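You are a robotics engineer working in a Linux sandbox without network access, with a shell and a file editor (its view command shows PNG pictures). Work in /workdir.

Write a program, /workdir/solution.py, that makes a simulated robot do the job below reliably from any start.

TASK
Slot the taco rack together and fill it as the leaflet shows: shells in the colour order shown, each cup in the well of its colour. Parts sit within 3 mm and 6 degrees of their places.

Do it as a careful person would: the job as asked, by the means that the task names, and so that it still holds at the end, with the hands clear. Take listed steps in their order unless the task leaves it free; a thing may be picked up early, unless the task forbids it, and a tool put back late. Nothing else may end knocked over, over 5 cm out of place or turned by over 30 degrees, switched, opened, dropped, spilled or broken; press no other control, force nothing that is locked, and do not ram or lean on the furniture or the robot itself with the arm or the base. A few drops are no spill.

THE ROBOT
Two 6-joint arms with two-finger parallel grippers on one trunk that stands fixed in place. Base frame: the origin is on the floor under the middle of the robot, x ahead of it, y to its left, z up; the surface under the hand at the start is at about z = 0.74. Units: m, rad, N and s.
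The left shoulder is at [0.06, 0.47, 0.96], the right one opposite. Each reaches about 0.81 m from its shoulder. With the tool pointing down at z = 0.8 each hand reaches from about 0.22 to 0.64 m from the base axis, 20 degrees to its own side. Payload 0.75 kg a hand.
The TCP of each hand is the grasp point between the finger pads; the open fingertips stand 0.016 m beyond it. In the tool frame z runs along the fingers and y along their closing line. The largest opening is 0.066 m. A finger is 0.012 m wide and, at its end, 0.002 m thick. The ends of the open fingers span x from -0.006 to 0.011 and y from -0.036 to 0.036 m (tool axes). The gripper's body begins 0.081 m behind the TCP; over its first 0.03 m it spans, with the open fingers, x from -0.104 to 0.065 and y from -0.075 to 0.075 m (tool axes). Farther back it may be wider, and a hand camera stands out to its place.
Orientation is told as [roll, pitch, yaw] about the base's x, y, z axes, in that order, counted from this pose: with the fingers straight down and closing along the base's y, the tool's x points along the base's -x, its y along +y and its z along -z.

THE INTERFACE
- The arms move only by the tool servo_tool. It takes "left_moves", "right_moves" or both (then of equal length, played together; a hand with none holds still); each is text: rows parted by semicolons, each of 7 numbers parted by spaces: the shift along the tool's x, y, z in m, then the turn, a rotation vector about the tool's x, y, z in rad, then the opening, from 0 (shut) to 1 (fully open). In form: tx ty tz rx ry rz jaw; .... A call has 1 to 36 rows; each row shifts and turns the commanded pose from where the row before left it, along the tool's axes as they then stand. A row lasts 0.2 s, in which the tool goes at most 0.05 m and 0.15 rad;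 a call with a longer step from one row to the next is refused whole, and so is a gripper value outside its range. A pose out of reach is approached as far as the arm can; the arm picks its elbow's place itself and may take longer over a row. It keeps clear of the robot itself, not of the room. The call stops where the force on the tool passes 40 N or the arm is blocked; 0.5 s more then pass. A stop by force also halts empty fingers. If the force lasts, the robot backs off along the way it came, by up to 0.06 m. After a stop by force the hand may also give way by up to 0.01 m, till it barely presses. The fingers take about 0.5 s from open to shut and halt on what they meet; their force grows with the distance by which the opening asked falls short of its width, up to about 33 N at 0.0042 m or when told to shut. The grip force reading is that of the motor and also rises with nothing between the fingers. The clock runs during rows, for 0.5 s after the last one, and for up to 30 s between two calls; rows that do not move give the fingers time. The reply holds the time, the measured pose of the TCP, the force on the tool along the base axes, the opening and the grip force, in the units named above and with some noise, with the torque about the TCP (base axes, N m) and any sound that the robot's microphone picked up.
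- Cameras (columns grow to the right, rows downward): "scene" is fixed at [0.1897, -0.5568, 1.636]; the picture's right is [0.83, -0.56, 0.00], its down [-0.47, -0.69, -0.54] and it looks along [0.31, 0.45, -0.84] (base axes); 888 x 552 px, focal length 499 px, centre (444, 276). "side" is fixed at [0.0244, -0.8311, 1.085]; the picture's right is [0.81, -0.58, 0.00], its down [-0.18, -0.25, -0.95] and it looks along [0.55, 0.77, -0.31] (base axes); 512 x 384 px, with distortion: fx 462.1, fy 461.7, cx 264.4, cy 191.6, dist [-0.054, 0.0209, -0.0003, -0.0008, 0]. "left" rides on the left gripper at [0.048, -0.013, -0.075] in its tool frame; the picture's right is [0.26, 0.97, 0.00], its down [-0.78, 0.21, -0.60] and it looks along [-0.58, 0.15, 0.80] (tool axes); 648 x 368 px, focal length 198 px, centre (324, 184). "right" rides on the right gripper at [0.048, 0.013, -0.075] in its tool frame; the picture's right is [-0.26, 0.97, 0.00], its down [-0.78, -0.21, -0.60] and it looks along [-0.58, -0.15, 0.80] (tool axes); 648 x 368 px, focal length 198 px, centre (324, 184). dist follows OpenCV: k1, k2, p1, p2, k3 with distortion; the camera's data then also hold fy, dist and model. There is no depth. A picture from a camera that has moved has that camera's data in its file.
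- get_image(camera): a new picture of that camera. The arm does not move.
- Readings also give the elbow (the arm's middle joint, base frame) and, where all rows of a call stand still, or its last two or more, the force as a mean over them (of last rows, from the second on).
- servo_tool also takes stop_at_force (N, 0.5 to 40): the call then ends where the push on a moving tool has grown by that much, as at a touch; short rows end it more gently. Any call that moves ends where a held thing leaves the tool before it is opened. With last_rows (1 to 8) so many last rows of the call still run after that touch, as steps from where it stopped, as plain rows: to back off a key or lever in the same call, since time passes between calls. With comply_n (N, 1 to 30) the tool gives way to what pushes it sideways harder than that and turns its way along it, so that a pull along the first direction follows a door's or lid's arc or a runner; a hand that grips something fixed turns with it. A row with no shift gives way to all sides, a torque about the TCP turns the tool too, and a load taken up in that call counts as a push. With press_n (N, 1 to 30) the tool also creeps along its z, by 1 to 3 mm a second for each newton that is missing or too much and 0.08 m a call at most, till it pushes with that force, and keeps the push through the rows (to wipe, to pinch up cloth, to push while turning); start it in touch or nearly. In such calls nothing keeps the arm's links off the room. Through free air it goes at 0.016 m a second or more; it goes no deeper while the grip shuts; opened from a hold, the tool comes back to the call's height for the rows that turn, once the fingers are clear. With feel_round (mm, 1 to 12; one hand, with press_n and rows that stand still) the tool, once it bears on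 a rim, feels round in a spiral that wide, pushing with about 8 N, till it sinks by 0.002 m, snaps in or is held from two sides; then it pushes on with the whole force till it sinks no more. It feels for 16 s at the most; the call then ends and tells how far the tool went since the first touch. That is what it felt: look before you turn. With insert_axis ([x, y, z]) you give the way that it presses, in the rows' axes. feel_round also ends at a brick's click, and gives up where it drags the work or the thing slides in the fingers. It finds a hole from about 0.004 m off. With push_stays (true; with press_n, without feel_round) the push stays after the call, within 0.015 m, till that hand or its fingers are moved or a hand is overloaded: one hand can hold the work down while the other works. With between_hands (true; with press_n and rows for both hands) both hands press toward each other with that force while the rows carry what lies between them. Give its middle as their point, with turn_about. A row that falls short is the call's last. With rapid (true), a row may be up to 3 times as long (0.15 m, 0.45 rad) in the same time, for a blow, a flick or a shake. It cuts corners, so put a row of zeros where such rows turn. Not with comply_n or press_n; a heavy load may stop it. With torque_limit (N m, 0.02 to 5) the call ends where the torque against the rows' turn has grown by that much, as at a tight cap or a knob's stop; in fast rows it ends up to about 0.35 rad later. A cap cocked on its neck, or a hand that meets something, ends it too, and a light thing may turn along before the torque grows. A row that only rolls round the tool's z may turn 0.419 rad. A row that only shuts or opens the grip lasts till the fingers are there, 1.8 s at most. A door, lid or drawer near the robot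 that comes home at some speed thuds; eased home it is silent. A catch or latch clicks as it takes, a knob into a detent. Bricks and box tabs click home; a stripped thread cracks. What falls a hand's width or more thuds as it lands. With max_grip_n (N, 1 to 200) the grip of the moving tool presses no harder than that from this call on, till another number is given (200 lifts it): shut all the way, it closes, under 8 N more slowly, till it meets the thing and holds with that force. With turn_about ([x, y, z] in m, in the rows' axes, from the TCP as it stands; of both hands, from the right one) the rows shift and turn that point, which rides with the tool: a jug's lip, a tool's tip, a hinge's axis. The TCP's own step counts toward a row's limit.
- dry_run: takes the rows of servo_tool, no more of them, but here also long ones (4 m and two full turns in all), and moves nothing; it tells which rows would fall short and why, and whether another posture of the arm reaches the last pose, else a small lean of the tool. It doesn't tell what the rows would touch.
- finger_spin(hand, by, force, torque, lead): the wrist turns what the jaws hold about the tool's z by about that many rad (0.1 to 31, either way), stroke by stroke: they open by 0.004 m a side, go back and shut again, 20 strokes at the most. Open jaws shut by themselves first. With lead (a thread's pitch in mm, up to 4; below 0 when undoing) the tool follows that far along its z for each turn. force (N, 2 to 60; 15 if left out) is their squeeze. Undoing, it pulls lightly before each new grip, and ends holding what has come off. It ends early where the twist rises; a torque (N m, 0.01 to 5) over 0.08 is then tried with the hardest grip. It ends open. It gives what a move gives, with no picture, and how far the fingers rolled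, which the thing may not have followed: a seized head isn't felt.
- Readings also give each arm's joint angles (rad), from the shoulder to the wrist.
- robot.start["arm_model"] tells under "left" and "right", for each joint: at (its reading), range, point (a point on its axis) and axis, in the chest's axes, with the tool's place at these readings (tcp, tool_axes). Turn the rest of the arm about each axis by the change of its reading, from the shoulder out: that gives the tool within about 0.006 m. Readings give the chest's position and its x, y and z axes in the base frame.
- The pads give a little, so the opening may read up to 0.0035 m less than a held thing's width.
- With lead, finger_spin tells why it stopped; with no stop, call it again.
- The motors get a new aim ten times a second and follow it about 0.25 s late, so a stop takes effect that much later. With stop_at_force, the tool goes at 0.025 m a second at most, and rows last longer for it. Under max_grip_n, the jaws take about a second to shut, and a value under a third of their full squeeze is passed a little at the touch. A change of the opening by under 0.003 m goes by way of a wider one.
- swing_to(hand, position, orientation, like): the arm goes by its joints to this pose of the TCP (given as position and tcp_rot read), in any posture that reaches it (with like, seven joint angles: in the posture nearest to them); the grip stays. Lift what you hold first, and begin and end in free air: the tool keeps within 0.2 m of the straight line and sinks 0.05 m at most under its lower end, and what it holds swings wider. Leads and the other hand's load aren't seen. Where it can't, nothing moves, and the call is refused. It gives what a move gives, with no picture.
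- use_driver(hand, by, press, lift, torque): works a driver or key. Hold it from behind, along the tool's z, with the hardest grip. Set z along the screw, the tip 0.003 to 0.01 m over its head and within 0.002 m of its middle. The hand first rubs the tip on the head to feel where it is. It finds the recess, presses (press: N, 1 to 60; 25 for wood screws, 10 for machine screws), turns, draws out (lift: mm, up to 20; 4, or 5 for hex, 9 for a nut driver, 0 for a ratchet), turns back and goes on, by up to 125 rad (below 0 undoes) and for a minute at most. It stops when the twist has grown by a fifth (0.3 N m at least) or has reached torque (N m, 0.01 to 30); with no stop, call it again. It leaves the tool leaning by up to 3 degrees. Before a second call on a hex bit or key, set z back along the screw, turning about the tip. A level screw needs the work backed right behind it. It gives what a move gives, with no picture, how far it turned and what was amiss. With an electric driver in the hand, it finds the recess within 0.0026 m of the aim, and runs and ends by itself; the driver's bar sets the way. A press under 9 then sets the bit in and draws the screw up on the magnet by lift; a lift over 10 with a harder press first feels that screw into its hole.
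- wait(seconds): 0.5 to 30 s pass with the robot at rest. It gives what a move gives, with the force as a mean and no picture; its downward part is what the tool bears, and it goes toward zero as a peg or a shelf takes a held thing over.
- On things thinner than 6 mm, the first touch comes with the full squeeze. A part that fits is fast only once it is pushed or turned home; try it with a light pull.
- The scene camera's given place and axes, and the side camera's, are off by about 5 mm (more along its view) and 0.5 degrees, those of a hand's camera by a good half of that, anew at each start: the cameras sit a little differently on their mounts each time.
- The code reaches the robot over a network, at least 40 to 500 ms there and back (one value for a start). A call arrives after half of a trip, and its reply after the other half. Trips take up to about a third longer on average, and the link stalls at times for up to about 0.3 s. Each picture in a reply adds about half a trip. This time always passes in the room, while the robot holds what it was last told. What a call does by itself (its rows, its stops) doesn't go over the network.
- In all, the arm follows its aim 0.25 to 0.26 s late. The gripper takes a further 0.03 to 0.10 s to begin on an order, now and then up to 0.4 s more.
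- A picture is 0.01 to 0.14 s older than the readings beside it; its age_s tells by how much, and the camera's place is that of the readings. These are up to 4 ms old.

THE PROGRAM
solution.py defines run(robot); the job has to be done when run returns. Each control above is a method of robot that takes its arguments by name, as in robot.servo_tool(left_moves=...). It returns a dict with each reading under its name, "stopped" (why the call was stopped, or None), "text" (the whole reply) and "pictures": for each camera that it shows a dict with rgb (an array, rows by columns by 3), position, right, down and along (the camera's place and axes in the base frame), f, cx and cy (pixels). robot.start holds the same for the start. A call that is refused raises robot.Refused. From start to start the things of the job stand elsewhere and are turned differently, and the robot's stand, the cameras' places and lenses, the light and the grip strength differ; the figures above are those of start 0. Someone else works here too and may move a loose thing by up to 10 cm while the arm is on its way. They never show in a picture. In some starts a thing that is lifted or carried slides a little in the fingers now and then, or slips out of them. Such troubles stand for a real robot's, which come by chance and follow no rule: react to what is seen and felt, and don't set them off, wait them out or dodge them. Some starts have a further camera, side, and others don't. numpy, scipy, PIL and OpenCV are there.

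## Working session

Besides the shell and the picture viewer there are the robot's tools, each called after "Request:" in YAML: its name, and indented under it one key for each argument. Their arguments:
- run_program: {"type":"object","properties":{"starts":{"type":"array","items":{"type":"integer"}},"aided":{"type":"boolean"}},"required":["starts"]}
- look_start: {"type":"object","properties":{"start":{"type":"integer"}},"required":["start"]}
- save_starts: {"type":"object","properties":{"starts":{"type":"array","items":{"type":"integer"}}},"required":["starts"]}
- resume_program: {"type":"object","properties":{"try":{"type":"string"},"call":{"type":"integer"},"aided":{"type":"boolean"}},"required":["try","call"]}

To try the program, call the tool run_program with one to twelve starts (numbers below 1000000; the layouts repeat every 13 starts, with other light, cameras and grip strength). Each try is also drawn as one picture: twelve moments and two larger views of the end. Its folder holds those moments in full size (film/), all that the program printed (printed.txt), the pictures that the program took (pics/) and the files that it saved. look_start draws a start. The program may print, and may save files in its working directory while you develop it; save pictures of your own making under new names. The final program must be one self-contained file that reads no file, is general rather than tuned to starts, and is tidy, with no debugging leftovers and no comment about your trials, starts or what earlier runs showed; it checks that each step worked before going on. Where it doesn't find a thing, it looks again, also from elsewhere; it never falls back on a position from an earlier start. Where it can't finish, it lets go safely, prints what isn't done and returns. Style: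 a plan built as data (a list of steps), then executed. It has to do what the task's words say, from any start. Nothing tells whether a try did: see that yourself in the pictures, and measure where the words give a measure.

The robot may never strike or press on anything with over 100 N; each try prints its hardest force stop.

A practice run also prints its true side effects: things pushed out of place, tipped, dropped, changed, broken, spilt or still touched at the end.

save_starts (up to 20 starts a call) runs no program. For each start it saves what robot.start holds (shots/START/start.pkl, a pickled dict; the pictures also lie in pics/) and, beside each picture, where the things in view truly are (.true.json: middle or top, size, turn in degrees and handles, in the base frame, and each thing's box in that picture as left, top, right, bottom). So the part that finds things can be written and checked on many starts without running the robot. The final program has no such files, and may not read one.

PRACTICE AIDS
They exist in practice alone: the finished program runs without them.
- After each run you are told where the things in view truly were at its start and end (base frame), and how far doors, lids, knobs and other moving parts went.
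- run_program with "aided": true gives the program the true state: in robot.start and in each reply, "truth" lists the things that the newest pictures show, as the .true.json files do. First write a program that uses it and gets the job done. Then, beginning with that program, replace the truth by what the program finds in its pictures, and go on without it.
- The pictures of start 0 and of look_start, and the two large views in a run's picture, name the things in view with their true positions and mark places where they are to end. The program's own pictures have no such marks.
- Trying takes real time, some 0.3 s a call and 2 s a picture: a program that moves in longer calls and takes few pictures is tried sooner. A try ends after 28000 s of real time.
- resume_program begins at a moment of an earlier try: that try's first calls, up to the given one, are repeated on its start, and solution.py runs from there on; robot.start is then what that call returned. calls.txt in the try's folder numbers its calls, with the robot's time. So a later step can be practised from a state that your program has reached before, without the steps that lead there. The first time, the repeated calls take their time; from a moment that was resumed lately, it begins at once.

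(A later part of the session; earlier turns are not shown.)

```bash
cd /workdir; ls -la . dev dev/src runs; wc -l dev/src/*.py; cat dev/src/a_geo.py dev/src/b_shape.py
```

```text
.:
total 64
drwxr-xr-x  7 agent agent  4096 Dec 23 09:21 .
drwxr-xr-x 22 root  root   4096 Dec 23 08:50 ..
drwxr-xr-x  4 agent agent  4096 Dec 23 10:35 dev
drwxr-xr-x  2 agent agent  4096 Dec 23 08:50 pics
drwxr-xr-x 12 agent agent  4096 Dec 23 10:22 runs
drwxr-xr-x 35 agent agent  4096 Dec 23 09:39 shots
-rw-r--r--  1 agent agent 35730 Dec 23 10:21 solution.py
drwxr-xr-x  3 agent agent  4096 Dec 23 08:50 start0

dev:
total 150428
drwxr-xr-x 4 agent agent     4096 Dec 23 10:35 .
drwxr-xr-x 7 agent agent     4096 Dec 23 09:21 ..
-rw-r--r-- 1 agent agent     2001 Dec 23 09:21 base.py
-rw-r--r-- 1 agent agent     4415 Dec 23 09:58 e1.py
-rw-r--r-- 1 agent agent     1731 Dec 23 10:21 e2.py
-rw-r--r-- 1 agent agent     2901 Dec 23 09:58 e_common.py
-rw-r--r-- 1 agent agent 81602235 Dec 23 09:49 fingerpics.pkl
-rw-r--r-- 1 agent agent    64452 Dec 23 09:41 fits.pkl
-rw-r--r-- 1 agent agent    79231 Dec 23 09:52 fits2.pkl
-rw-r--r-- 1 agent agent     1436 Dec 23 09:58 hook.py
-rw-r--r-- 1 agent agent      866 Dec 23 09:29 kin.py
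-rw-r--r-- 1 agent agent    27266 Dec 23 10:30 layouts.pkl
-rw-r--r-- 1 agent agent     4415 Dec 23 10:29 lib.py
-rw-r--r-- 1 agent agent      816 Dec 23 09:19 mont.py
-rw-r--r-- 1 agent agent     5953 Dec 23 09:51 mounts.pkl
-rw-r--r-- 1 agent agent   254727 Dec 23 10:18 moves.pkl
-rw-r--r-- 1 agent agent     1082 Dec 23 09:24 rect.py
-rw-r--r-- 1 agent agent      630 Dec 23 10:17 replay.py
drwxr-xr-x 2 agent agent     4096 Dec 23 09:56 src
-rw-r--r-- 1 agent agent     1578 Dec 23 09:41 t1.py
-rw-r--r-- 1 agent agent      621 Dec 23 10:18 t10.py
-rw-r--r-- 1 agent agent     1202 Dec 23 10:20 t11.py
-rw-r--r-- 1 agent agent     2303 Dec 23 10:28 t12.py
-rw-r--r-- 1 agent agent     1645 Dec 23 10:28 t13.py
-rw-r--r-- 1 agent agent     1569 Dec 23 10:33 t14.py
-rw-r--r-- 1 agent agent     1048 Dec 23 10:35 t15.py
-rw-r--r-- 1 agent agent      766 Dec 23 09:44 t2.py
-rw-r--r-- 1 agent agent      739 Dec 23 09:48 t3.py
-rw-r--r-- 1 agent agent     1582 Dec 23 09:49 t4.py
-rw-r--r-- 1 agent agent     4769 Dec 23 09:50 t5.py
-rw-r--r-- 1 agent agent     2411 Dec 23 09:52 t6.py
-rw-r--r-- 1 agent agent     1037 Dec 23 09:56 t7.py
-rw-r--r-- 1 agent agent      814 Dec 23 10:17 t8.py
-rw-r--r-- 1 agent agent     1583 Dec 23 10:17 t9.py
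drwxr-xr-x 2 agent agent     4096 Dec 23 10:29 v
-rw-r--r-- 1 agent agent 71855672 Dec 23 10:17 v7.pkl

dev/src:
total 64
drwxr-xr-x 2 agent agent  4096 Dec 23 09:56 .
drwxr-xr-x 4 agent agent  4096 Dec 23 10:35 ..
-rw-r--r-- 1 agent agent  2856 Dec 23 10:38 a_geo.py
-rw-r--r-- 1 agent agent  5813 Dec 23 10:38 b_shape.py
-rw-r--r-- 1 agent agent  4421 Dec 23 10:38 c_kit.py
-rw-r--r-- 1 agent agent 16711 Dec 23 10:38 d_vision.py
-rw-r--r-- 1 agent agent 12528 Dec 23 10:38 e_arm.py

runs:
total 48
drwxr-xr-x 12 agent agent 4096 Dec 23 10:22 .
drwxr-xr-x  7 agent agent 4096 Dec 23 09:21 ..
drwxr-xr-x  3 agent agent 4096 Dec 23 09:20 002_start7
drwxr-xr-x  4 agent agent 4096 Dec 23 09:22 003_start7
drwxr-xr-x  4 agent agent 4096 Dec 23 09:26 004_start6
drwxr-xr-x  4 agent agent 4096 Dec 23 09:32 005_start19
drwxr-xr-x  4 agent agent 4096 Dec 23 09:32 005_start20
drwxr-xr-x  4 agent agent 4096 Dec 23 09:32 005_start5
drwxr-xr-x  4 agent agent 4096 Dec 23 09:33 005_start7
drwxr-xr-x  4 agent agent 4096 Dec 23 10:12 007_start20
drwxr-xr-x  4 agent agent 4096 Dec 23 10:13 007_start7
drwxr-xr-x  4 agent agent 4096 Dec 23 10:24 008_start7
  109 dev/src/a_geo.py
  120 dev/src/b_shape.py
   96 dev/src/c_kit.py
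  308 dev/src/d_vision.py
  271 dev/src/e_arm.py
  904 total
import copy
import itertools
from collections import namedtuple

import cv2
import numpy as np
from scipy.optimize import least_squares

# ---------------------------------------------------------------- geometry

X, Y, Z = np.eye(3)
MM = 1e-3
DEG = np.pi / 180
SAME = np.eye(4)


def turn(vector):
    """The rotation matrix of a rotation vector."""
    return cv2.Rodrigues(np.asarray(vector, float))[0]


def turn_of(rotation):
    """The rotation vector of a rotation matrix."""
    axis = (rotation - rotation.T)[[2, 0, 1], [1, 2, 0]] / 2
    sine, cosine = np.linalg.norm(axis), (np.trace(rotation) - 1) / 2
    if cosine < -0.9:
        return cv2.Rodrigues(rotation)[0].ravel()
    return axis * np.arctan2(sine, cosine) / max(sine, 1e-12)


def frame(position=(0, 0, 0), rotation=None):
    pose = np.eye(4)
    pose[:3, 3] = position
    if rotation is not None:
        pose[:3, :3] = rotation
    return pose


def flat(x, y, z, yaw):
    return frame((x, y, z), turn(Z * yaw))


def inverse(pose):
    return frame(-pose[:3, :3].T @ pose[:3, 3], pose[:3, :3].T)


def carry(pose, points):
    return np.asarray(points) @ pose[:3, :3].T + pose[:3, 3]


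def carry_all(poses, points):
    poses = np.asarray(poses)
    return points @ poses[:, :3, :3].transpose(0, 2, 1) + poses[:, None, :3, 3]


def nudged(pose, step):
    """The pose shifted by step[:3] and turned by step[3:] about its own origin, in world axes."""
    return frame(pose[:3, 3] + step[:3], turn(step[3:]) @ pose[:3, :3])


def raised(pose, height):
    return frame(Z * height) @ pose


def gap(start, end):
    """The step that nudges start onto end."""
    return np.r_[end[:3, 3] - start[:3, 3], turn_of(end[:3, :3] @ start[:3, :3].T)]


def between(start, end, share):
    return nudged(start, gap(start, end) * share)


def yaw_of(pose):
    return np.arctan2(pose[1, 0], pose[0, 0])


def lean_of(pose):
    return np.arccos(np.clip(pose[2, 2], -1, 1))


def wrap(angle, period=2 * np.pi):
    return (angle + period / 2) % period - period / 2


def unit(vectors):
    return vectors / np.maximum(np.linalg.norm(vectors, axis=-1, keepdims=True), 1e-12)


def norm(vector):
    return float(np.linalg.norm(vector))


def freedom(body, pivot, sizes):
    """Steps of a body (as columns) that come of shifts and turns of given sizes in the pivot's frame."""
    axes = pivot[:3, :3]
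    steps = np.zeros((6, 6))
    steps[:3, :3] = steps[3:, 3:] = axes
    steps[:3, 3:] = np.cross(axes.T, body[:3, 3] - pivot[:3, 3]).T
    return steps * np.asarray(sizes)


def grid(x_range, y_range, pitch):
    return np.dstack(np.meshgrid(np.arange(*x_range, pitch), np.arange(*y_range, pitch))).reshape(-1, 2)


def excess(value, limit, scale):
    """A cost that grows with the square of how far the value passes the limit."""
    return (np.maximum(value - limit, 0) / scale) ** 2


# ---------------------------------------------------------------- shapes

COMPASS = unit(np.array([way for way in itertools.product((-1, 0, 1), repeat=3) if any(way)], float))


class Shape:
    """A solid as polygons, with marks spaced along the edges that a camera can make out.

    A mark holds a point, the edge's direction, the normals of the faces on its two sides,
    the way out of its colour, and whether it shows even where it is no silhouette.
    """

    def __init__(self, faces, tone=None, lines=(), spacing=1.5 * MM, creases=True):
        faces = [np.asarray(face, float) for face in faces]
        normals = [unit(np.cross(face, np.roll(face, -1, 0)).sum(0)) for face in faces]
        self.corners = np.unique(np.vstack(faces or [np.zeros(3)]).round(6), axis=0)
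        self.triangles = np.array([face[[0, i, i + 1]] for face in faces for i in range(1, len(face) - 1)])
        self.fans = np.array([len(face) - 2 for face in faces])
        self.normals = np.array(normals)
        self.radius = np.linalg.norm(self.corners, axis=1).max()
        self.bounds = np.vstack([COMPASS, *normals[:8]])
        self.extents = (self.corners @ self.bounds.T).max(0)
        sides = {}
        for face, normal in zip(faces, normals):
            for a, b in zip(face, np.roll(face, -1, 0)):
                key = tuple(sorted((tuple(a.round(6)), tuple(b.round(6)))))
                sides.setdefault(key, []).append(normal)
        edges = [(a, b, n[0], n[1], unit(n[0] + n[1]), creases and n[0] @ n[1] < 0.5, tone, False)
                 for (a, b), n in sides.items() if tone and len(n) == 2 and n[0] @ n[1] < 0.99999]
        edges += [(a, b, normal, normal, out, True, colour, True) for a, b, normal, out, colour in lines]
        marks = []
        for a, b, *rest in edges:
            a, b = np.array(a), np.array(b)
            count = max(1, int(round(norm(b - a) / spacing)))
            marks += [(a + (b - a) * (i + 0.5) / count, (b - a) / count, *rest) for i in range(count)]
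        columns = [np.array(column) for column in zip(*marks)] or [np.zeros((0, 3))] * 5 + [np.zeros(0, bool)] * 3
        self.point, self.along, self.left, self.right, self.out, self.crease, self.tone, self.painted = columns


def prism(outline, low, high, axes=(X, Y, Z)):
    """The faces of an anticlockwise outline drawn out along the third axis."""
    under, over = (np.c_[outline, np.full(len(outline), level)] @ np.array(axes) for level in (low, high))
    walls = [[under[i - 1], under[i], over[i], over[i - 1]] for i in range(len(outline))]
    return [under[::-1], over] + walls


def plate(half, tone):
    """A flat part on edge, from the right half of its outline in mm; its origin is mid-bottom."""
    outline = np.vstack([half, np.array(half)[::-1] * [-1, 1]]) * MM
    return Shape(prism(outline, -PLATE / 2, PLATE / 2, (X, Z, -Y)), tone)


def skin(rings):
    """The faces that join rings of points, each anticlockwise seen from the next."""
    faces = [[a[i - 1], a[i], b[i], b[i - 1]] for a, b in zip(rings, rings[1:]) for i in range(len(a))]
    return faces + [rings[0][::-1], rings[-1]]


def circle(radius, centre=(0, 0), count=48):
    angles = np.arange(count) * 2 * np.pi / count
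    return np.c_[np.cos(angles), np.sin(angles)] * radius + centre


def oblong(length, width, centre=(0, 0)):
    return np.array([(1, -1), (1, 1), (-1, 1), (-1, -1)]) * (length / 2, width / 2) + centre


def at_height(outline, height):
    return np.c_[outline, np.full(len(outline), height)]


def drawn(outline, height, tone):
    """The lines round a level patch of one colour."""
    points = at_height(outline, height)
    return [(a, b, Z, unit(np.cross(b - a, Z)), tone) for a, b in zip(points, np.roll(points, -1, 0))]


def hidden(eye, points, bodies, slack=1.2 * MM):
    """Which points lie behind one of the bodies, given as (shape, pose), seen from the eye."""
    rays = points - eye
    lengths = np.linalg.norm(rays, axis=1)
    rays = rays / lengths[:, None]
    covered = np.zeros(len(points), bool)
    for shape, pose in bodies:
        centre = pose[:3, 3] - eye
        near = np.flatnonzero(~covered & (centre @ centre - (rays @ centre) ** 2 < shape.radius ** 2))
        if not len(near):
            continue
        local_eye = carry(inverse(pose), eye)
        firsts = np.cumsum(shape.fans) - shape.fans
        depths = ((shape.triangles[firsts, 0] - local_eye) * shape.normals).sum(1)
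        front = depths < 0
        if not front.any():
            continue
        local = rays[near] @ pose[:3, :3]
        corners = shape.triangles[np.repeat(front, shape.fans)] - local_eye
        signs = [local @ np.cross(corners[:, i - 1], corners[:, i]).T > 0 for i in range(3)]
        inside = ((signs[0] == signs[1]) & (signs[1] == signs[2])).astype(np.uint8)
        inside = np.add.reduceat(inside, np.cumsum(shape.fans[front]) - shape.fans[front], axis=1) % 2 == 1
        slopes = np.minimum(local @ shape.normals[front].T, -1e-9)
        covered[near] = (inside & (depths[front] / slopes < lengths[near, None] - slack)).any(1)
    return covered


def clearance(points, bodies):
    """About how far each set of points (the last but one axis) stays from the bodies."""
    least = np.ones(points.shape[:-2])
    for shape, pose in bodies:
        bounds = shape.bounds @ pose[:3, :3].T
        least = np.minimum(least, (points @ bounds.T - shape.extents - bounds @ pose[:3, 3]).max(-1).min(-1))
    return least


def spread_over(shape, spacing=0.012):
    """Points on a shape's edges, about the spacing apart."""
    shares = np.linspace(0, 1, 30)[:, None, None, None]
    points = (shape.triangles * shares + np.roll(shape.triangles, 1, 1) * (1 - shares)).reshape(-1, 3)
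    return points[np.unique(np.floor(points / spacing), axis=0, return_index=True)[1]]
```

```bash
cd /workdir; cat dev/src/c_kit.py dev/src/d_vision.py
```

```text
# ---------------------------------------------------------------- the kit, measured in m or mm

TABLE = 0.74
TABLE_FRONT = 0.17
PLATE = 5 * MM
BOARD_SIZE = (0.340, 0.146, 0.018)
BOARD_TOP = BOARD_SIZE[2]
SLOTS = (-0.149, 0.077)
SLOT_SIZE = (6 * MM, 0.102)
WELLS = {'red': (0.1285, 0.035), 'green': (0.1285, -0.035)}
WELL_RADIUS = 0.024
RING_RADIUS = 0.0305


def make_board():
    length, width, _ = BOARD_SIZE
    bend = 0.010
    quarters = circle(bend, count=16)
    outline = np.vstack([np.roll(quarters, 4 - 4 * i, 0)[:5] + corner
                         for i, corner in enumerate(oblong(length - 2 * bend, width - 2 * bend))])
    lines = []
    for x in SLOTS:
        lines += drawn(oblong(*SLOT_SIZE, (x, 0)), BOARD_TOP, 'dark')
    for colour, centre in WELLS.items():
        lines += drawn(circle(RING_RADIUS, centre), BOARD_TOP, colour)
    return Shape(prism(outline, 0, BOARD_TOP), 'wood', lines, creases=False)


def make_cup(tone):
    profile = [(20.8, 0), (24, 11), (26.6, 27), (28, 40), (25, 40), (24.6, 35)]
    return Shape(skin([at_height(circle(r * MM, count=36), z * MM) for r, z in profile]), tone)


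def make_shell(tone):
    rings, wall = [], 2.2
    for angle in np.linspace(0, np.pi, 25):
        x, z = -68 * np.cos(angle), 2.5 + 58.5 * abs(np.sin(angle)) ** 1.07
        y = 9.8 + 0.13 * z
        half = [(9.8, 0), (y, z), (y - wall, z), (10.1 - wall, wall)]
        rings.append(np.array([(x, y, z) for y, z in half] + [(x, -y, z) for y, z in half[::-1]]) * MM)
    return Shape(skin(rings), tone, creases=False)


BOARD = make_board()
FOOT = plate([(48.3, 0), (50, 1.7), (50, 36.7), (44.7, 42), (35.1, 42), (33.6, 38.9), (33.6, 22), (27.2, 22),
              (27.2, 38.9), (25.7, 42)], 'orange')
RAIL = plate([(108, 0), (110, 3), (110, 15.7), (116.2, 15.7), (116.2, 3), (118.2, 0), (127, 0), (127, 38), (121, 44)]
             + [(bay + x, z) for bay in (75, 25) for x, z in
                ((18.3, 44), (15.4, 40.3), (11.6, 14), (-11.6, 14), (-15.4, 40.3), (-18.3, 44))], 'teal')
HOLDER = Shape(prism(oblong(0.080, 0.137), 0, 0.022))
LEAFLET = Shape(prism([(0, 0), (0.004, 0), (0.138, 0.265), (0.134, 0.265)], -0.21, 0.21, (X, Z, -Y)), 'paper', spacing=4 * MM)


def make_finger(side):
    """A finger, a little oversize, with its tip's inner edge in the plane y = 0."""
    sections = [(17, -2.5, 9.5, -0.7, 2.7), (-24, -17, 17, 2.8, 20.2), (-38, -22, 20.5, 4.3, 25),
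                (-42.5, -24, 25, 4.8, 26.5), (-49, -26, 28.5, 5.3, 26.5), (-56, -28, 28, 6, 26.5),
                (-61, -28, 23, 6.3, 27), (-72, -28, 23, 6.3, 40)]
    rings = [np.array([(back, inner, z), (back, outer, z), (front, outer, z), (front, inner, z)]) * [1, side, 1] * MM
             for z, back, front, inner, outer in sections]
    return Shape(skin([ring[::side] for ring in rings]))


def make_finger_edges(side):
    """The straight edges of a finger that its hand's camera sees against the table."""
    edges = [((-3.01, 0.26, 11.58), (-24.58, 6.23, -48.26), -X), ((9.03, 4.56, 10.41), (15.9, 19.15, -23.42), X + Y / 3),
             ((24.12, 8.71, -44.31), (23.95, 20.05, -42.66), X + Z), ((7.43, 0.01, 15.73), (-0.07, -0.2, 15.32), Z),
             ((5.98, 7.36, -55.81), (13.88, 7.56, -55.74), Z)]
    mirror = np.array([1, side, 1])
    return Shape([], lines=[(a * mirror * MM, b * mirror * MM, X - Z, out * mirror, 'grey') for a, b, out in edges],
                 spacing=0.7 * MM)


FINGERS = {side: make_finger(side) for side in (1, -1)}
FINGER_EDGES = {side: make_finger_edges(side) for side in (1, -1)}
PALM = Shape(prism(oblong(0.169, 0.150, (-0.0195, 0)), -0.130, -0.081))
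WRIST = Shape(prism(circle(0.055, count=8), -0.260, -0.130))
FURNITURE = [(Shape(prism(oblong(2, 3), TABLE - 0.04, TABLE)), SAME),
             (Shape(prism(oblong(0.6, 3, (TABLE_FRONT - 0.31, 0)), 0, 0.82)), SAME)]
PALM_POINTS = np.vstack([spread_over(PALM, 0.03), WRIST.corners])
FINGER_POINTS = np.array([(3 + side * (5 + 0.28 * back), 2 + 0.39 * back, 15.5 - back)
                          for back in np.arange(0, 70, 7) for side in (-1, 1)]) * MM


def pair(fingers, width, tool=SAME):
    return [(shape, tool @ frame(Y * side * width / 2)) for side, shape in fingers.items()]


def hand_bodies(width, tool):
    return pair(FINGERS, width, tool) + [(PALM, tool), (WRIST, tool)]


def finger_points(width):
    return np.vstack([(FINGER_POINTS + Y * width / 2) * (1, side, 1) for side in (1, -1)])


# ---------------------------------------------------------------- pictures

TABLE_COLOUR = np.array([1.2, 1.0, 0.69])
# hue, its tolerance in degrees, and the saturations at which a tone begins and is certain
TONES = {'red': (0, 14, 0.15, 0.3), 'green': (115, 45, 0.1, 0.25), 'teal': (175, 35, 0.15, 0.3),
         'yellow': (42, 10, 0.55, 0.68), 'orange': (17, 10, 0.55, 0.7), 'wood': (21, 9, 0.1, 0.2),
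         'table': (37, 10, 0.1, 0.2)}


def ramp(value, low, high):
    return np.clip((value - low) / (high - low), 0, 1)


def lookup(image, pixels):
    """The image's values at pixel positions of any array shape."""
    grid = (pixels - 0.5).astype(np.float32).reshape(len(pixels), -1, 2)
    values = cv2.remap(image, grid, None, cv2.INTER_LINEAR, borderMode=cv2.BORDER_REPLICATE)
    return values.reshape(pixels.shape[:-1] + image.shape[2:])


def camera_pose(data):
    axes = np.array([data['right'], data['down'], data['along']]).T
    u, _, v = np.linalg.svd(axes)
    return frame(data['position'], u @ v)


class View:
    """A camera's pose and lens, and what may hide things from it."""

    def __init__(self, pose, f, centre, size, blockers=()):
        self.pose, self.f, self.centre, self.size, self.blockers = pose, f, centre, size, list(blockers)

    def project(self, points):
        local = carry(inverse(self.pose), points)
        return self.centre + self.f * local[..., :2] / np.maximum(local[..., 2:], 0.01)

    def frames(self, pixels, margin=0):
        return ((pixels > margin) & (pixels < self.size - margin)).all(-1)

    def shows(self, points, others=()):
        inside = self.frames(self.project(points), 4) & ((points - self.pose[:3, 3]) @ self.pose[:3, 2] > 0.02)
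        inside[inside] = ~hidden(self.pose[:3, 3], points[inside], self.blockers + list(others))
        return inside

    def range_to(self, pose):
        return norm(pose[:3, 3] - self.pose[:3, 3])


class Picture(View):
    """A view with its white-balanced picture."""

    def __init__(self, data, pose, gain=(1, 1, 1), blockers=()):
        rgb = np.asarray(data['rgb'])
        super().__init__(pose, data['f'], np.array([data['cx'], data['cy']]), np.array(rgb.shape[1::-1]), blockers)
        if 'dist' in data:
            lens = [np.array([[self.f, 0, data['cx']], [0, fy, data['cy']], [0, 0, 1]])
                    for fy in (data.get('fy', self.f), self.f)]
            rgb = cv2.undistort(rgb, lens[0], np.asarray(data['dist'], float), None, lens[1])
        rgb = rgb.astype(np.float32) / 255
        burnt = ramp(rgb.max(2, keepdims=True), 0.88, 0.98)
        self.rgb = rgb * (burnt + (1 - burnt) * np.float32(gain))
        self.maps = {}

    def table_gain(self):
        """The white balance that gives the table top its known colour."""
        spots = at_height(grid((0.22, 0.62), (-0.5, 0.45), 0.01), TABLE)
        colours = lookup(self.rgb, self.project(spots[self.shows(spots)]))
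        colours = colours[(colours[:, 0] > 1.2 * colours[:, 2]) & (colours[:, 1] > 0.2) & (colours.max(1) < 0.9)]
        if len(colours) < 50:
            return np.ones(3)
        return TABLE_COLOUR / np.median(colours / colours[:, 1:2], 0)

    def tone(self, name, blur=0):
        """How much each pixel is of the named colour, from 0 to 1."""
        if (name, blur) not in self.maps:
            self.maps[name, blur] = cv2.GaussianBlur(self.tone(name), (0, 0), blur) if blur else self.classify(name)
        return self.maps[name, blur]

    def classify(self, name):
        if 'planes' not in self.maps:
            smooth = cv2.GaussianBlur(self.rgb, (0, 0), 0.7)
            self.maps['planes'] = cv2.split(smooth) + cv2.split(cv2.cvtColor(smooth, cv2.COLOR_RGB2HSV))
        red, green, blue, hue, saturation, value = self.maps['planes']
        if name == 'dark':
            around = cv2.morphologyEx(value, cv2.MORPH_CLOSE, np.ones((17, 17)))
            return ramp(1 - value / (around + 0.01), 0.15, 0.45)
        if name == 'grey':
            return ramp(abs(red - blue) / (red + green + blue + 0.1), 0.11, 0.06) * ramp(value, 0.7, 0.5)
        if name == 'paper':
            return ramp(saturation, 0.32, 0.22) * ramp(value / np.median(value), 0.5, 0.7)
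        if name == 'purple':
            return (ramp((blue - green) / (green + 0.03), -0.04, 0.05) * ramp((red - green) / (green + 0.03), 0, 0.1)
                    * ramp(red / (blue + 0.01), 1.5, 1.25))
        middle, tolerance, faint, full = TONES[name]
        return (ramp(abs(wrap(hue - middle, 360)), 1.3 * tolerance, 0.7 * tolerance)
                * ramp(saturation, faint, full) * ramp(saturation * value, 0.02, 0.045)).astype(np.float32)


# ---------------------------------------------------------------- fitting shapes to pictures

Marks = namedtuple('Marks', 'point along out tone outline')
Fit = namedtuple('Fit', 'pose support count spread')


def visible_marks(picture, parts, pose, others=(), pitch=3.0):
    """The marks of a rigid group of parts, (shape, place in the group), that the picture should show."""
    bodies = [(shape, pose @ place) for shape, place in parts]
    found = []
    for (shape, place), (_, body) in zip(parts, bodies):
        sight = carry(inverse(body), picture.pose[:3, 3]) - shape.point
        left, right = (sight * shape.left).sum(1) > 0, (sight * shape.right).sum(1) > 0
        index = np.flatnonzero((left != right) | (left & shape.crease))
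        points = carry(body, shape.point[index])
        lengths = np.linalg.norm(picture.project(carry(body, shape.point[index] + shape.along[index]))
                                 - picture.project(points), axis=1)
        keep = np.diff(np.floor(np.cumsum(np.minimum(lengths / pitch, 1))), prepend=0) > 0
        keep[keep] = picture.shows(points[keep], bodies + list(others))
        index = index[keep]
        found.append((carry(place, shape.point[index]), unit(shape.along[index]) @ place[:3, :3].T,
                      shape.out[index] @ place[:3, :3].T, shape.tone[index],
                      (left != right)[index] | shape.painted[index]))
    return Marks(*(np.concatenate(column) for column in zip(*found)))


def cast(picture, marks, pose):
    """Where the marks fall in the picture, and their outward normals there."""
    pixels = picture.project(carry(pose, marks.point))
    along = unit(picture.project(carry(pose, marks.point + 0.2 * MM * marks.along)) - pixels)
    normals = along[:, ::-1] * [1, -1]
    out = picture.project(carry(pose, marks.point + 0.2 * MM * marks.out)) - pixels
    return pixels, normals * np.where((normals * out).sum(1, keepdims=True) < 0, -1, 1)


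def contrast(picture, marks, pixels, normals, reach):
    """How much more each outline mark has its colour just inside than just outside; pixels may hold many guesses."""
    scores = np.zeros(pixels.shape[:-1])
    for name in set(marks.tone[marks.outline]):
        chosen = marks.outline & (marks.tone == name)
        image, at, step = picture.tone(name, reach * 0.6), pixels[..., chosen, :], normals[chosen] * reach
        inner, outer = lookup(image, at - step), lookup(image, at + step)
        scores[..., chosen] = inner - outer if name != 'dark' else lookup(image, at) - lookup(image, at + 3 * step)
    return scores * picture.frames(pixels)


def search(picture, parts, pose, slack, others=(), rng=None, reaches=(6, 5, 4, 3, 2, 2, 1.5, 1.5)):
    """A rough fit by colour: guesses drawn within the slack close in on the best outline."""
    rng = rng or np.random.default_rng(0)
    mean, spread = np.zeros(slack.shape[1]), np.eye(slack.shape[1])
    for reach in reaches:
        here = nudged(pose, slack @ mean)
        marks = visible_marks(picture, parts, here, others, pitch=6.0)
        if marks.outline.sum() < 5:
            return here
        guesses = mean + rng.standard_normal((500, len(mean))) @ spread.T
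        steps = guesses @ slack.T
        offsets = marks.point @ pose[:3, :3].T
        angles = np.linalg.norm(steps[:, 3:], axis=1)[:, None, None] + 1e-9
        axes = steps[:, None, 3:] / angles
        swing = np.cross(axes, offsets)
        points = offsets + np.sin(angles) * swing + (1 - np.cos(angles)) * np.cross(axes, swing)
        pixels = picture.project(points + pose[:3, 3] + steps[:, None, :3])
        scores = contrast(picture, marks, pixels, cast(picture, marks, here)[1], reach).sum(1) / marks.outline.sum()
        best = guesses[np.argsort(0.004 * (guesses ** 2).sum(1) - scores)[:25]]
        mean = best[:10].mean(0)
        spread = np.linalg.cholesky(np.cov(best.T) * 1.2 + 0.15 * spread @ spread.T)
    return nudged(pose, slack @ mean)


def edge_offsets(picture, marks, pixels, normals, reach):
    """How far along its normal each mark's edge lies in the picture, and how clear it is."""
    offsets = np.arange(-reach - 2, reach + 2.1, 0.5)
    line = pixels[:, None] + normals[:, None] * offsets[:, None]
    across = normals[:, None, ::-1] * [1, -1]
    colour = sum(lookup(picture.rgb, line + across * k) for k in (-1, 0, 1)) / 3
    slope = colour[:, 2:] - colour[:, :-2]
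    shading = (slope * unit(colour[:, 1:-1] + 0.01)).sum(2)
    strength = np.sqrt(np.maximum(6 * (slope ** 2).sum(2) - 5.8 * shading ** 2, 0))
    strength /= colour.mean((1, 2))[:, None] + 0.1
    favour = np.ones_like(strength)
    for name in set(marks.tone[marks.outline]):
        chosen = marks.outline & (marks.tone == name)
        tone = lookup(picture.tone(name), line[chosen])
        drop = np.pad(tone[:, :-6] - tone[:, 6:], ((0, 0), (2, 2)), 'edge')
        favour[chosen] = (0.3 + ramp(drop, -0.1, 0.6)) * ((shading[chosen] > 0) if name == 'dark' else drop > -0.2)
    peaks = (strength[:, 1:-1] >= strength[:, :-2]) & (strength[:, 1:-1] > strength[:, 2:])
    score = (np.sqrt(strength) * favour)[:, 1:-1] * peaks * np.exp(-0.5 * (offsets[2:-2] / reach) ** 2)
    rows, best = np.arange(len(pixels)), score.argmax(1) + 1
    before, peak, after = (strength[rows, best + k] for k in (-1, 0, 1))
    shift = np.clip(0.25 * (before - after) / np.minimum(before - 2 * peak + after, -1e-6), -0.3, 0.3)
    return offsets[best + 1] + shift, ramp(peak, 0.015, 0.08) * np.minimum(favour[rows, best], 1) * peaks[rows, best - 1]


def coloured(picture, marks, pixels, normals):
    """Which marks have their colour close inside them."""
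    found = np.ones(len(pixels), bool)
    for name in set(marks.tone) - {'dark'}:
        chosen = marks.tone == name
        inside = pixels[chosen, None] - normals[chosen, None] * np.array([[1], [2.5], [5]])
        found[chosen] = lookup(picture.tone(name), inside).max(1) > 0.15
    return found


def leverage(view, marks, pose):
    """For each mark, how many pixels a step of the pose moves it across its edge."""
    pixels, normals = cast(view, marks, pose)
    points = carry(pose, marks.point)
    depths = (points - view.pose[:3, 3]) @ view.pose[:3, 2]
    pull = np.c_[normals * view.f, -(normals * (pixels - view.centre)).sum(1)] / depths[:, None]
    pull = pull @ view.pose[:3, :3].T
    return np.c_[pull, np.cross(points - pose[:3, 3], pull)]


def edge_terms(picture, marks, pose, reach):
    """For each mark: its leverage, its offset from its edge in the picture, and its weight."""
    offsets, weights = edge_offsets(picture, marks, *cast(picture, marks, pose), reach)
    return leverage(picture, marks, pose), offsets, weights * np.where(marks.outline, 1, 0.3)


def refine(picture, parts, prior, slack, start=None, others=(), reaches=(5, 4, 3, 2, 2, 1.5)):
    """A fine fit to the picture's edges; the prior pose may be off by the columns of slack."""
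    pose = prior if start is None else start
    u, sizes, _ = np.linalg.svd(slack, full_matrices=False)
    stiffness = u @ np.diag(1 / (sizes ** 2 + 1e-10)) @ u.T + 1e10 * (np.eye(6) - u @ u.T)
    for reach in reaches:
        marks = visible_marks(picture, parts, pose, others)
        if len(marks.point) < 8:
            return Fit(pose, 0.0, 0, slack @ slack.T)
        slopes, offsets, weights = edge_terms(picture, marks, pose, reach)
        step, scale = np.zeros(6), max(0.5, reach / 3)
        for _ in range(4):
            trust = weights / (1 + ((offsets - slopes @ step) / scale) ** 2) ** 2
            normal = (slopes.T * trust) @ slopes + stiffness
            step = np.linalg.solve(normal, slopes.T @ (trust * offsets) + stiffness @ gap(pose, prior))
        pose = nudged(pose, step)
    pixels, normals = cast(picture, marks, pose)
    agrees = (abs(offsets - slopes @ step) < 1.0) & (weights > 0.2) & coloured(picture, marks, pixels, normals)
    agrees = agrees[marks.outline]
    return Fit(pose, float(agrees.mean()) if len(agrees) else 0.0, int(agrees.sum()), np.linalg.inv(normal))


def locate(picture, parts, prior, slack, others=(), searches=2):
    """The best of several fits near a prior pose."""
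    rng = np.random.default_rng(0)
    starts = [prior] + [search(picture, parts, prior, slack, others, rng) for _ in range(searches)]
    fits = [refine(picture, parts, prior, slack, start, others, (3, 2.5, 2, 2, 1.5, 1.5)) for start in starts]
    return max(fits, key=lambda fit: fit.count * fit.support)


def silhouette(view, bodies):
    mask = np.zeros(view.size[::-1], np.uint8)
    for shape, pose in bodies:
        corners = carry(pose, shape.triangles)
        ahead = ((corners - view.pose[:3, 3]) @ view.pose[:3, 2] > 0.01).all(1)
        for triangle in np.round((view.project(corners[ahead]) - 0.5) * 4).astype(np.int32):
            cv2.fillConvexPoly(mask, triangle, 1, shift=2)
    return mask


def likeness(picture, parts, pose, others=()):
    """How well the parts' colours fill their silhouette and end there, from 0 to 1; what is hidden doesn't count."""
    whole = silhouette(picture, [(shape, pose @ place) for shape, place in parts if len(shape.tone)])
    tone = np.max([picture.tone(name) for shape, _ in parts for name in set(shape.tone) - {'dark'}], axis=0)
    nearer = [body for body in others if picture.range_to(body[1]) < picture.range_to(pose) and body[0] is not BOARD]
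    shown = silhouette(picture, picture.blockers + nearer) == 0
    rim = max(2, int(0.12 * np.sqrt(whole.sum())))
    around = cv2.dilate(whole, np.ones((2 * rim + 1,) * 2)) > whole
    inside = tone[shown & (whole > 0)]
    return float(inside.sum() / (len(inside) + tone[shown & around].sum() + 0.15 * whole.sum() + 1))


def rough_guesses(picture, parts, rest, period, key, region):
    """Scored poses of the parts in one rest, with their key point wherever the region shows its colour."""
    tone, point = key
    bare = View(picture.pose, picture.f, picture.centre, picture.size)
    seeds = at_height(region, carry(rest, point)[2])
    pixels = picture.project(seeds)
    seeds = seeds[(lookup(picture.tone(tone, 1.0), pixels) > 0.25) & picture.frames(pixels)]
    cells = np.unique(np.floor(seeds / 0.1), axis=0, return_inverse=True)[1].ravel()
    for cell in set(cells):
        middle = seeds[cells == cell].mean(0)
        shifts = seeds[cells == cell] - middle
        reach = float(np.clip(np.round(4 * MM * picture.f / norm(middle - picture.pose[:3, 3])), 2, 7))
        for yaw in np.arange(*period, 0.012 / max(shape.radius for shape, _ in parts)):
            pose = flat(0, 0, 0, yaw) @ rest
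            pose[:3, 3] += middle - carry(pose, point)
            marks = visible_marks(bare, parts, pose, pitch=2 * reach)
            if marks.outline.sum() >= 8:
                pixels = picture.project(carry(pose, marks.point) + shifts[:, None])
                scores = contrast(picture, marks, pixels, cast(picture, marks, pose)[1], reach).sum(1)
                yield scores.max() / (marks.outline.sum() + 5), frame(shifts[scores.argmax()]) @ pose


def spot(picture, parts, rests, key, region, others=(), most=5):
    """(merit, pose) of the likeliest places of the parts in a region, each in one of the rests (pose, yaw range)."""
    guesses = [guess for rest, period in rests for guess in rough_guesses(picture, parts, rest, period, key, region)]
    found, tried = [], []
    for score, pose in sorted(guesses, key=lambda guess: -guess[0]):
        if len(found) == most or score < 0.05:
            break
        if all(norm(pose[:3, 3] - other[:3, 3]) > 0.03 or abs(pose[:3, 2] @ other[:3, 2]) < 0.9 for other in tried):
            tried.append(pose)
            slack = freedom(pose, frame(pose[:3, 3]), [5 * MM, 5 * MM, 2 * MM, 0.3 * DEG, 0.3 * DEG, 5 * DEG])
            rough = search(picture, parts, pose, slack, others, reaches=(3, 2, 2, 1.5, 1.5))
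            fit = refine(picture, parts, pose, slack, rough, others, reaches=(2, 2, 1.5))
            found.append((np.sqrt(fit.support * likeness(picture, parts, fit.pose, others)), fit.pose))
    return found
```

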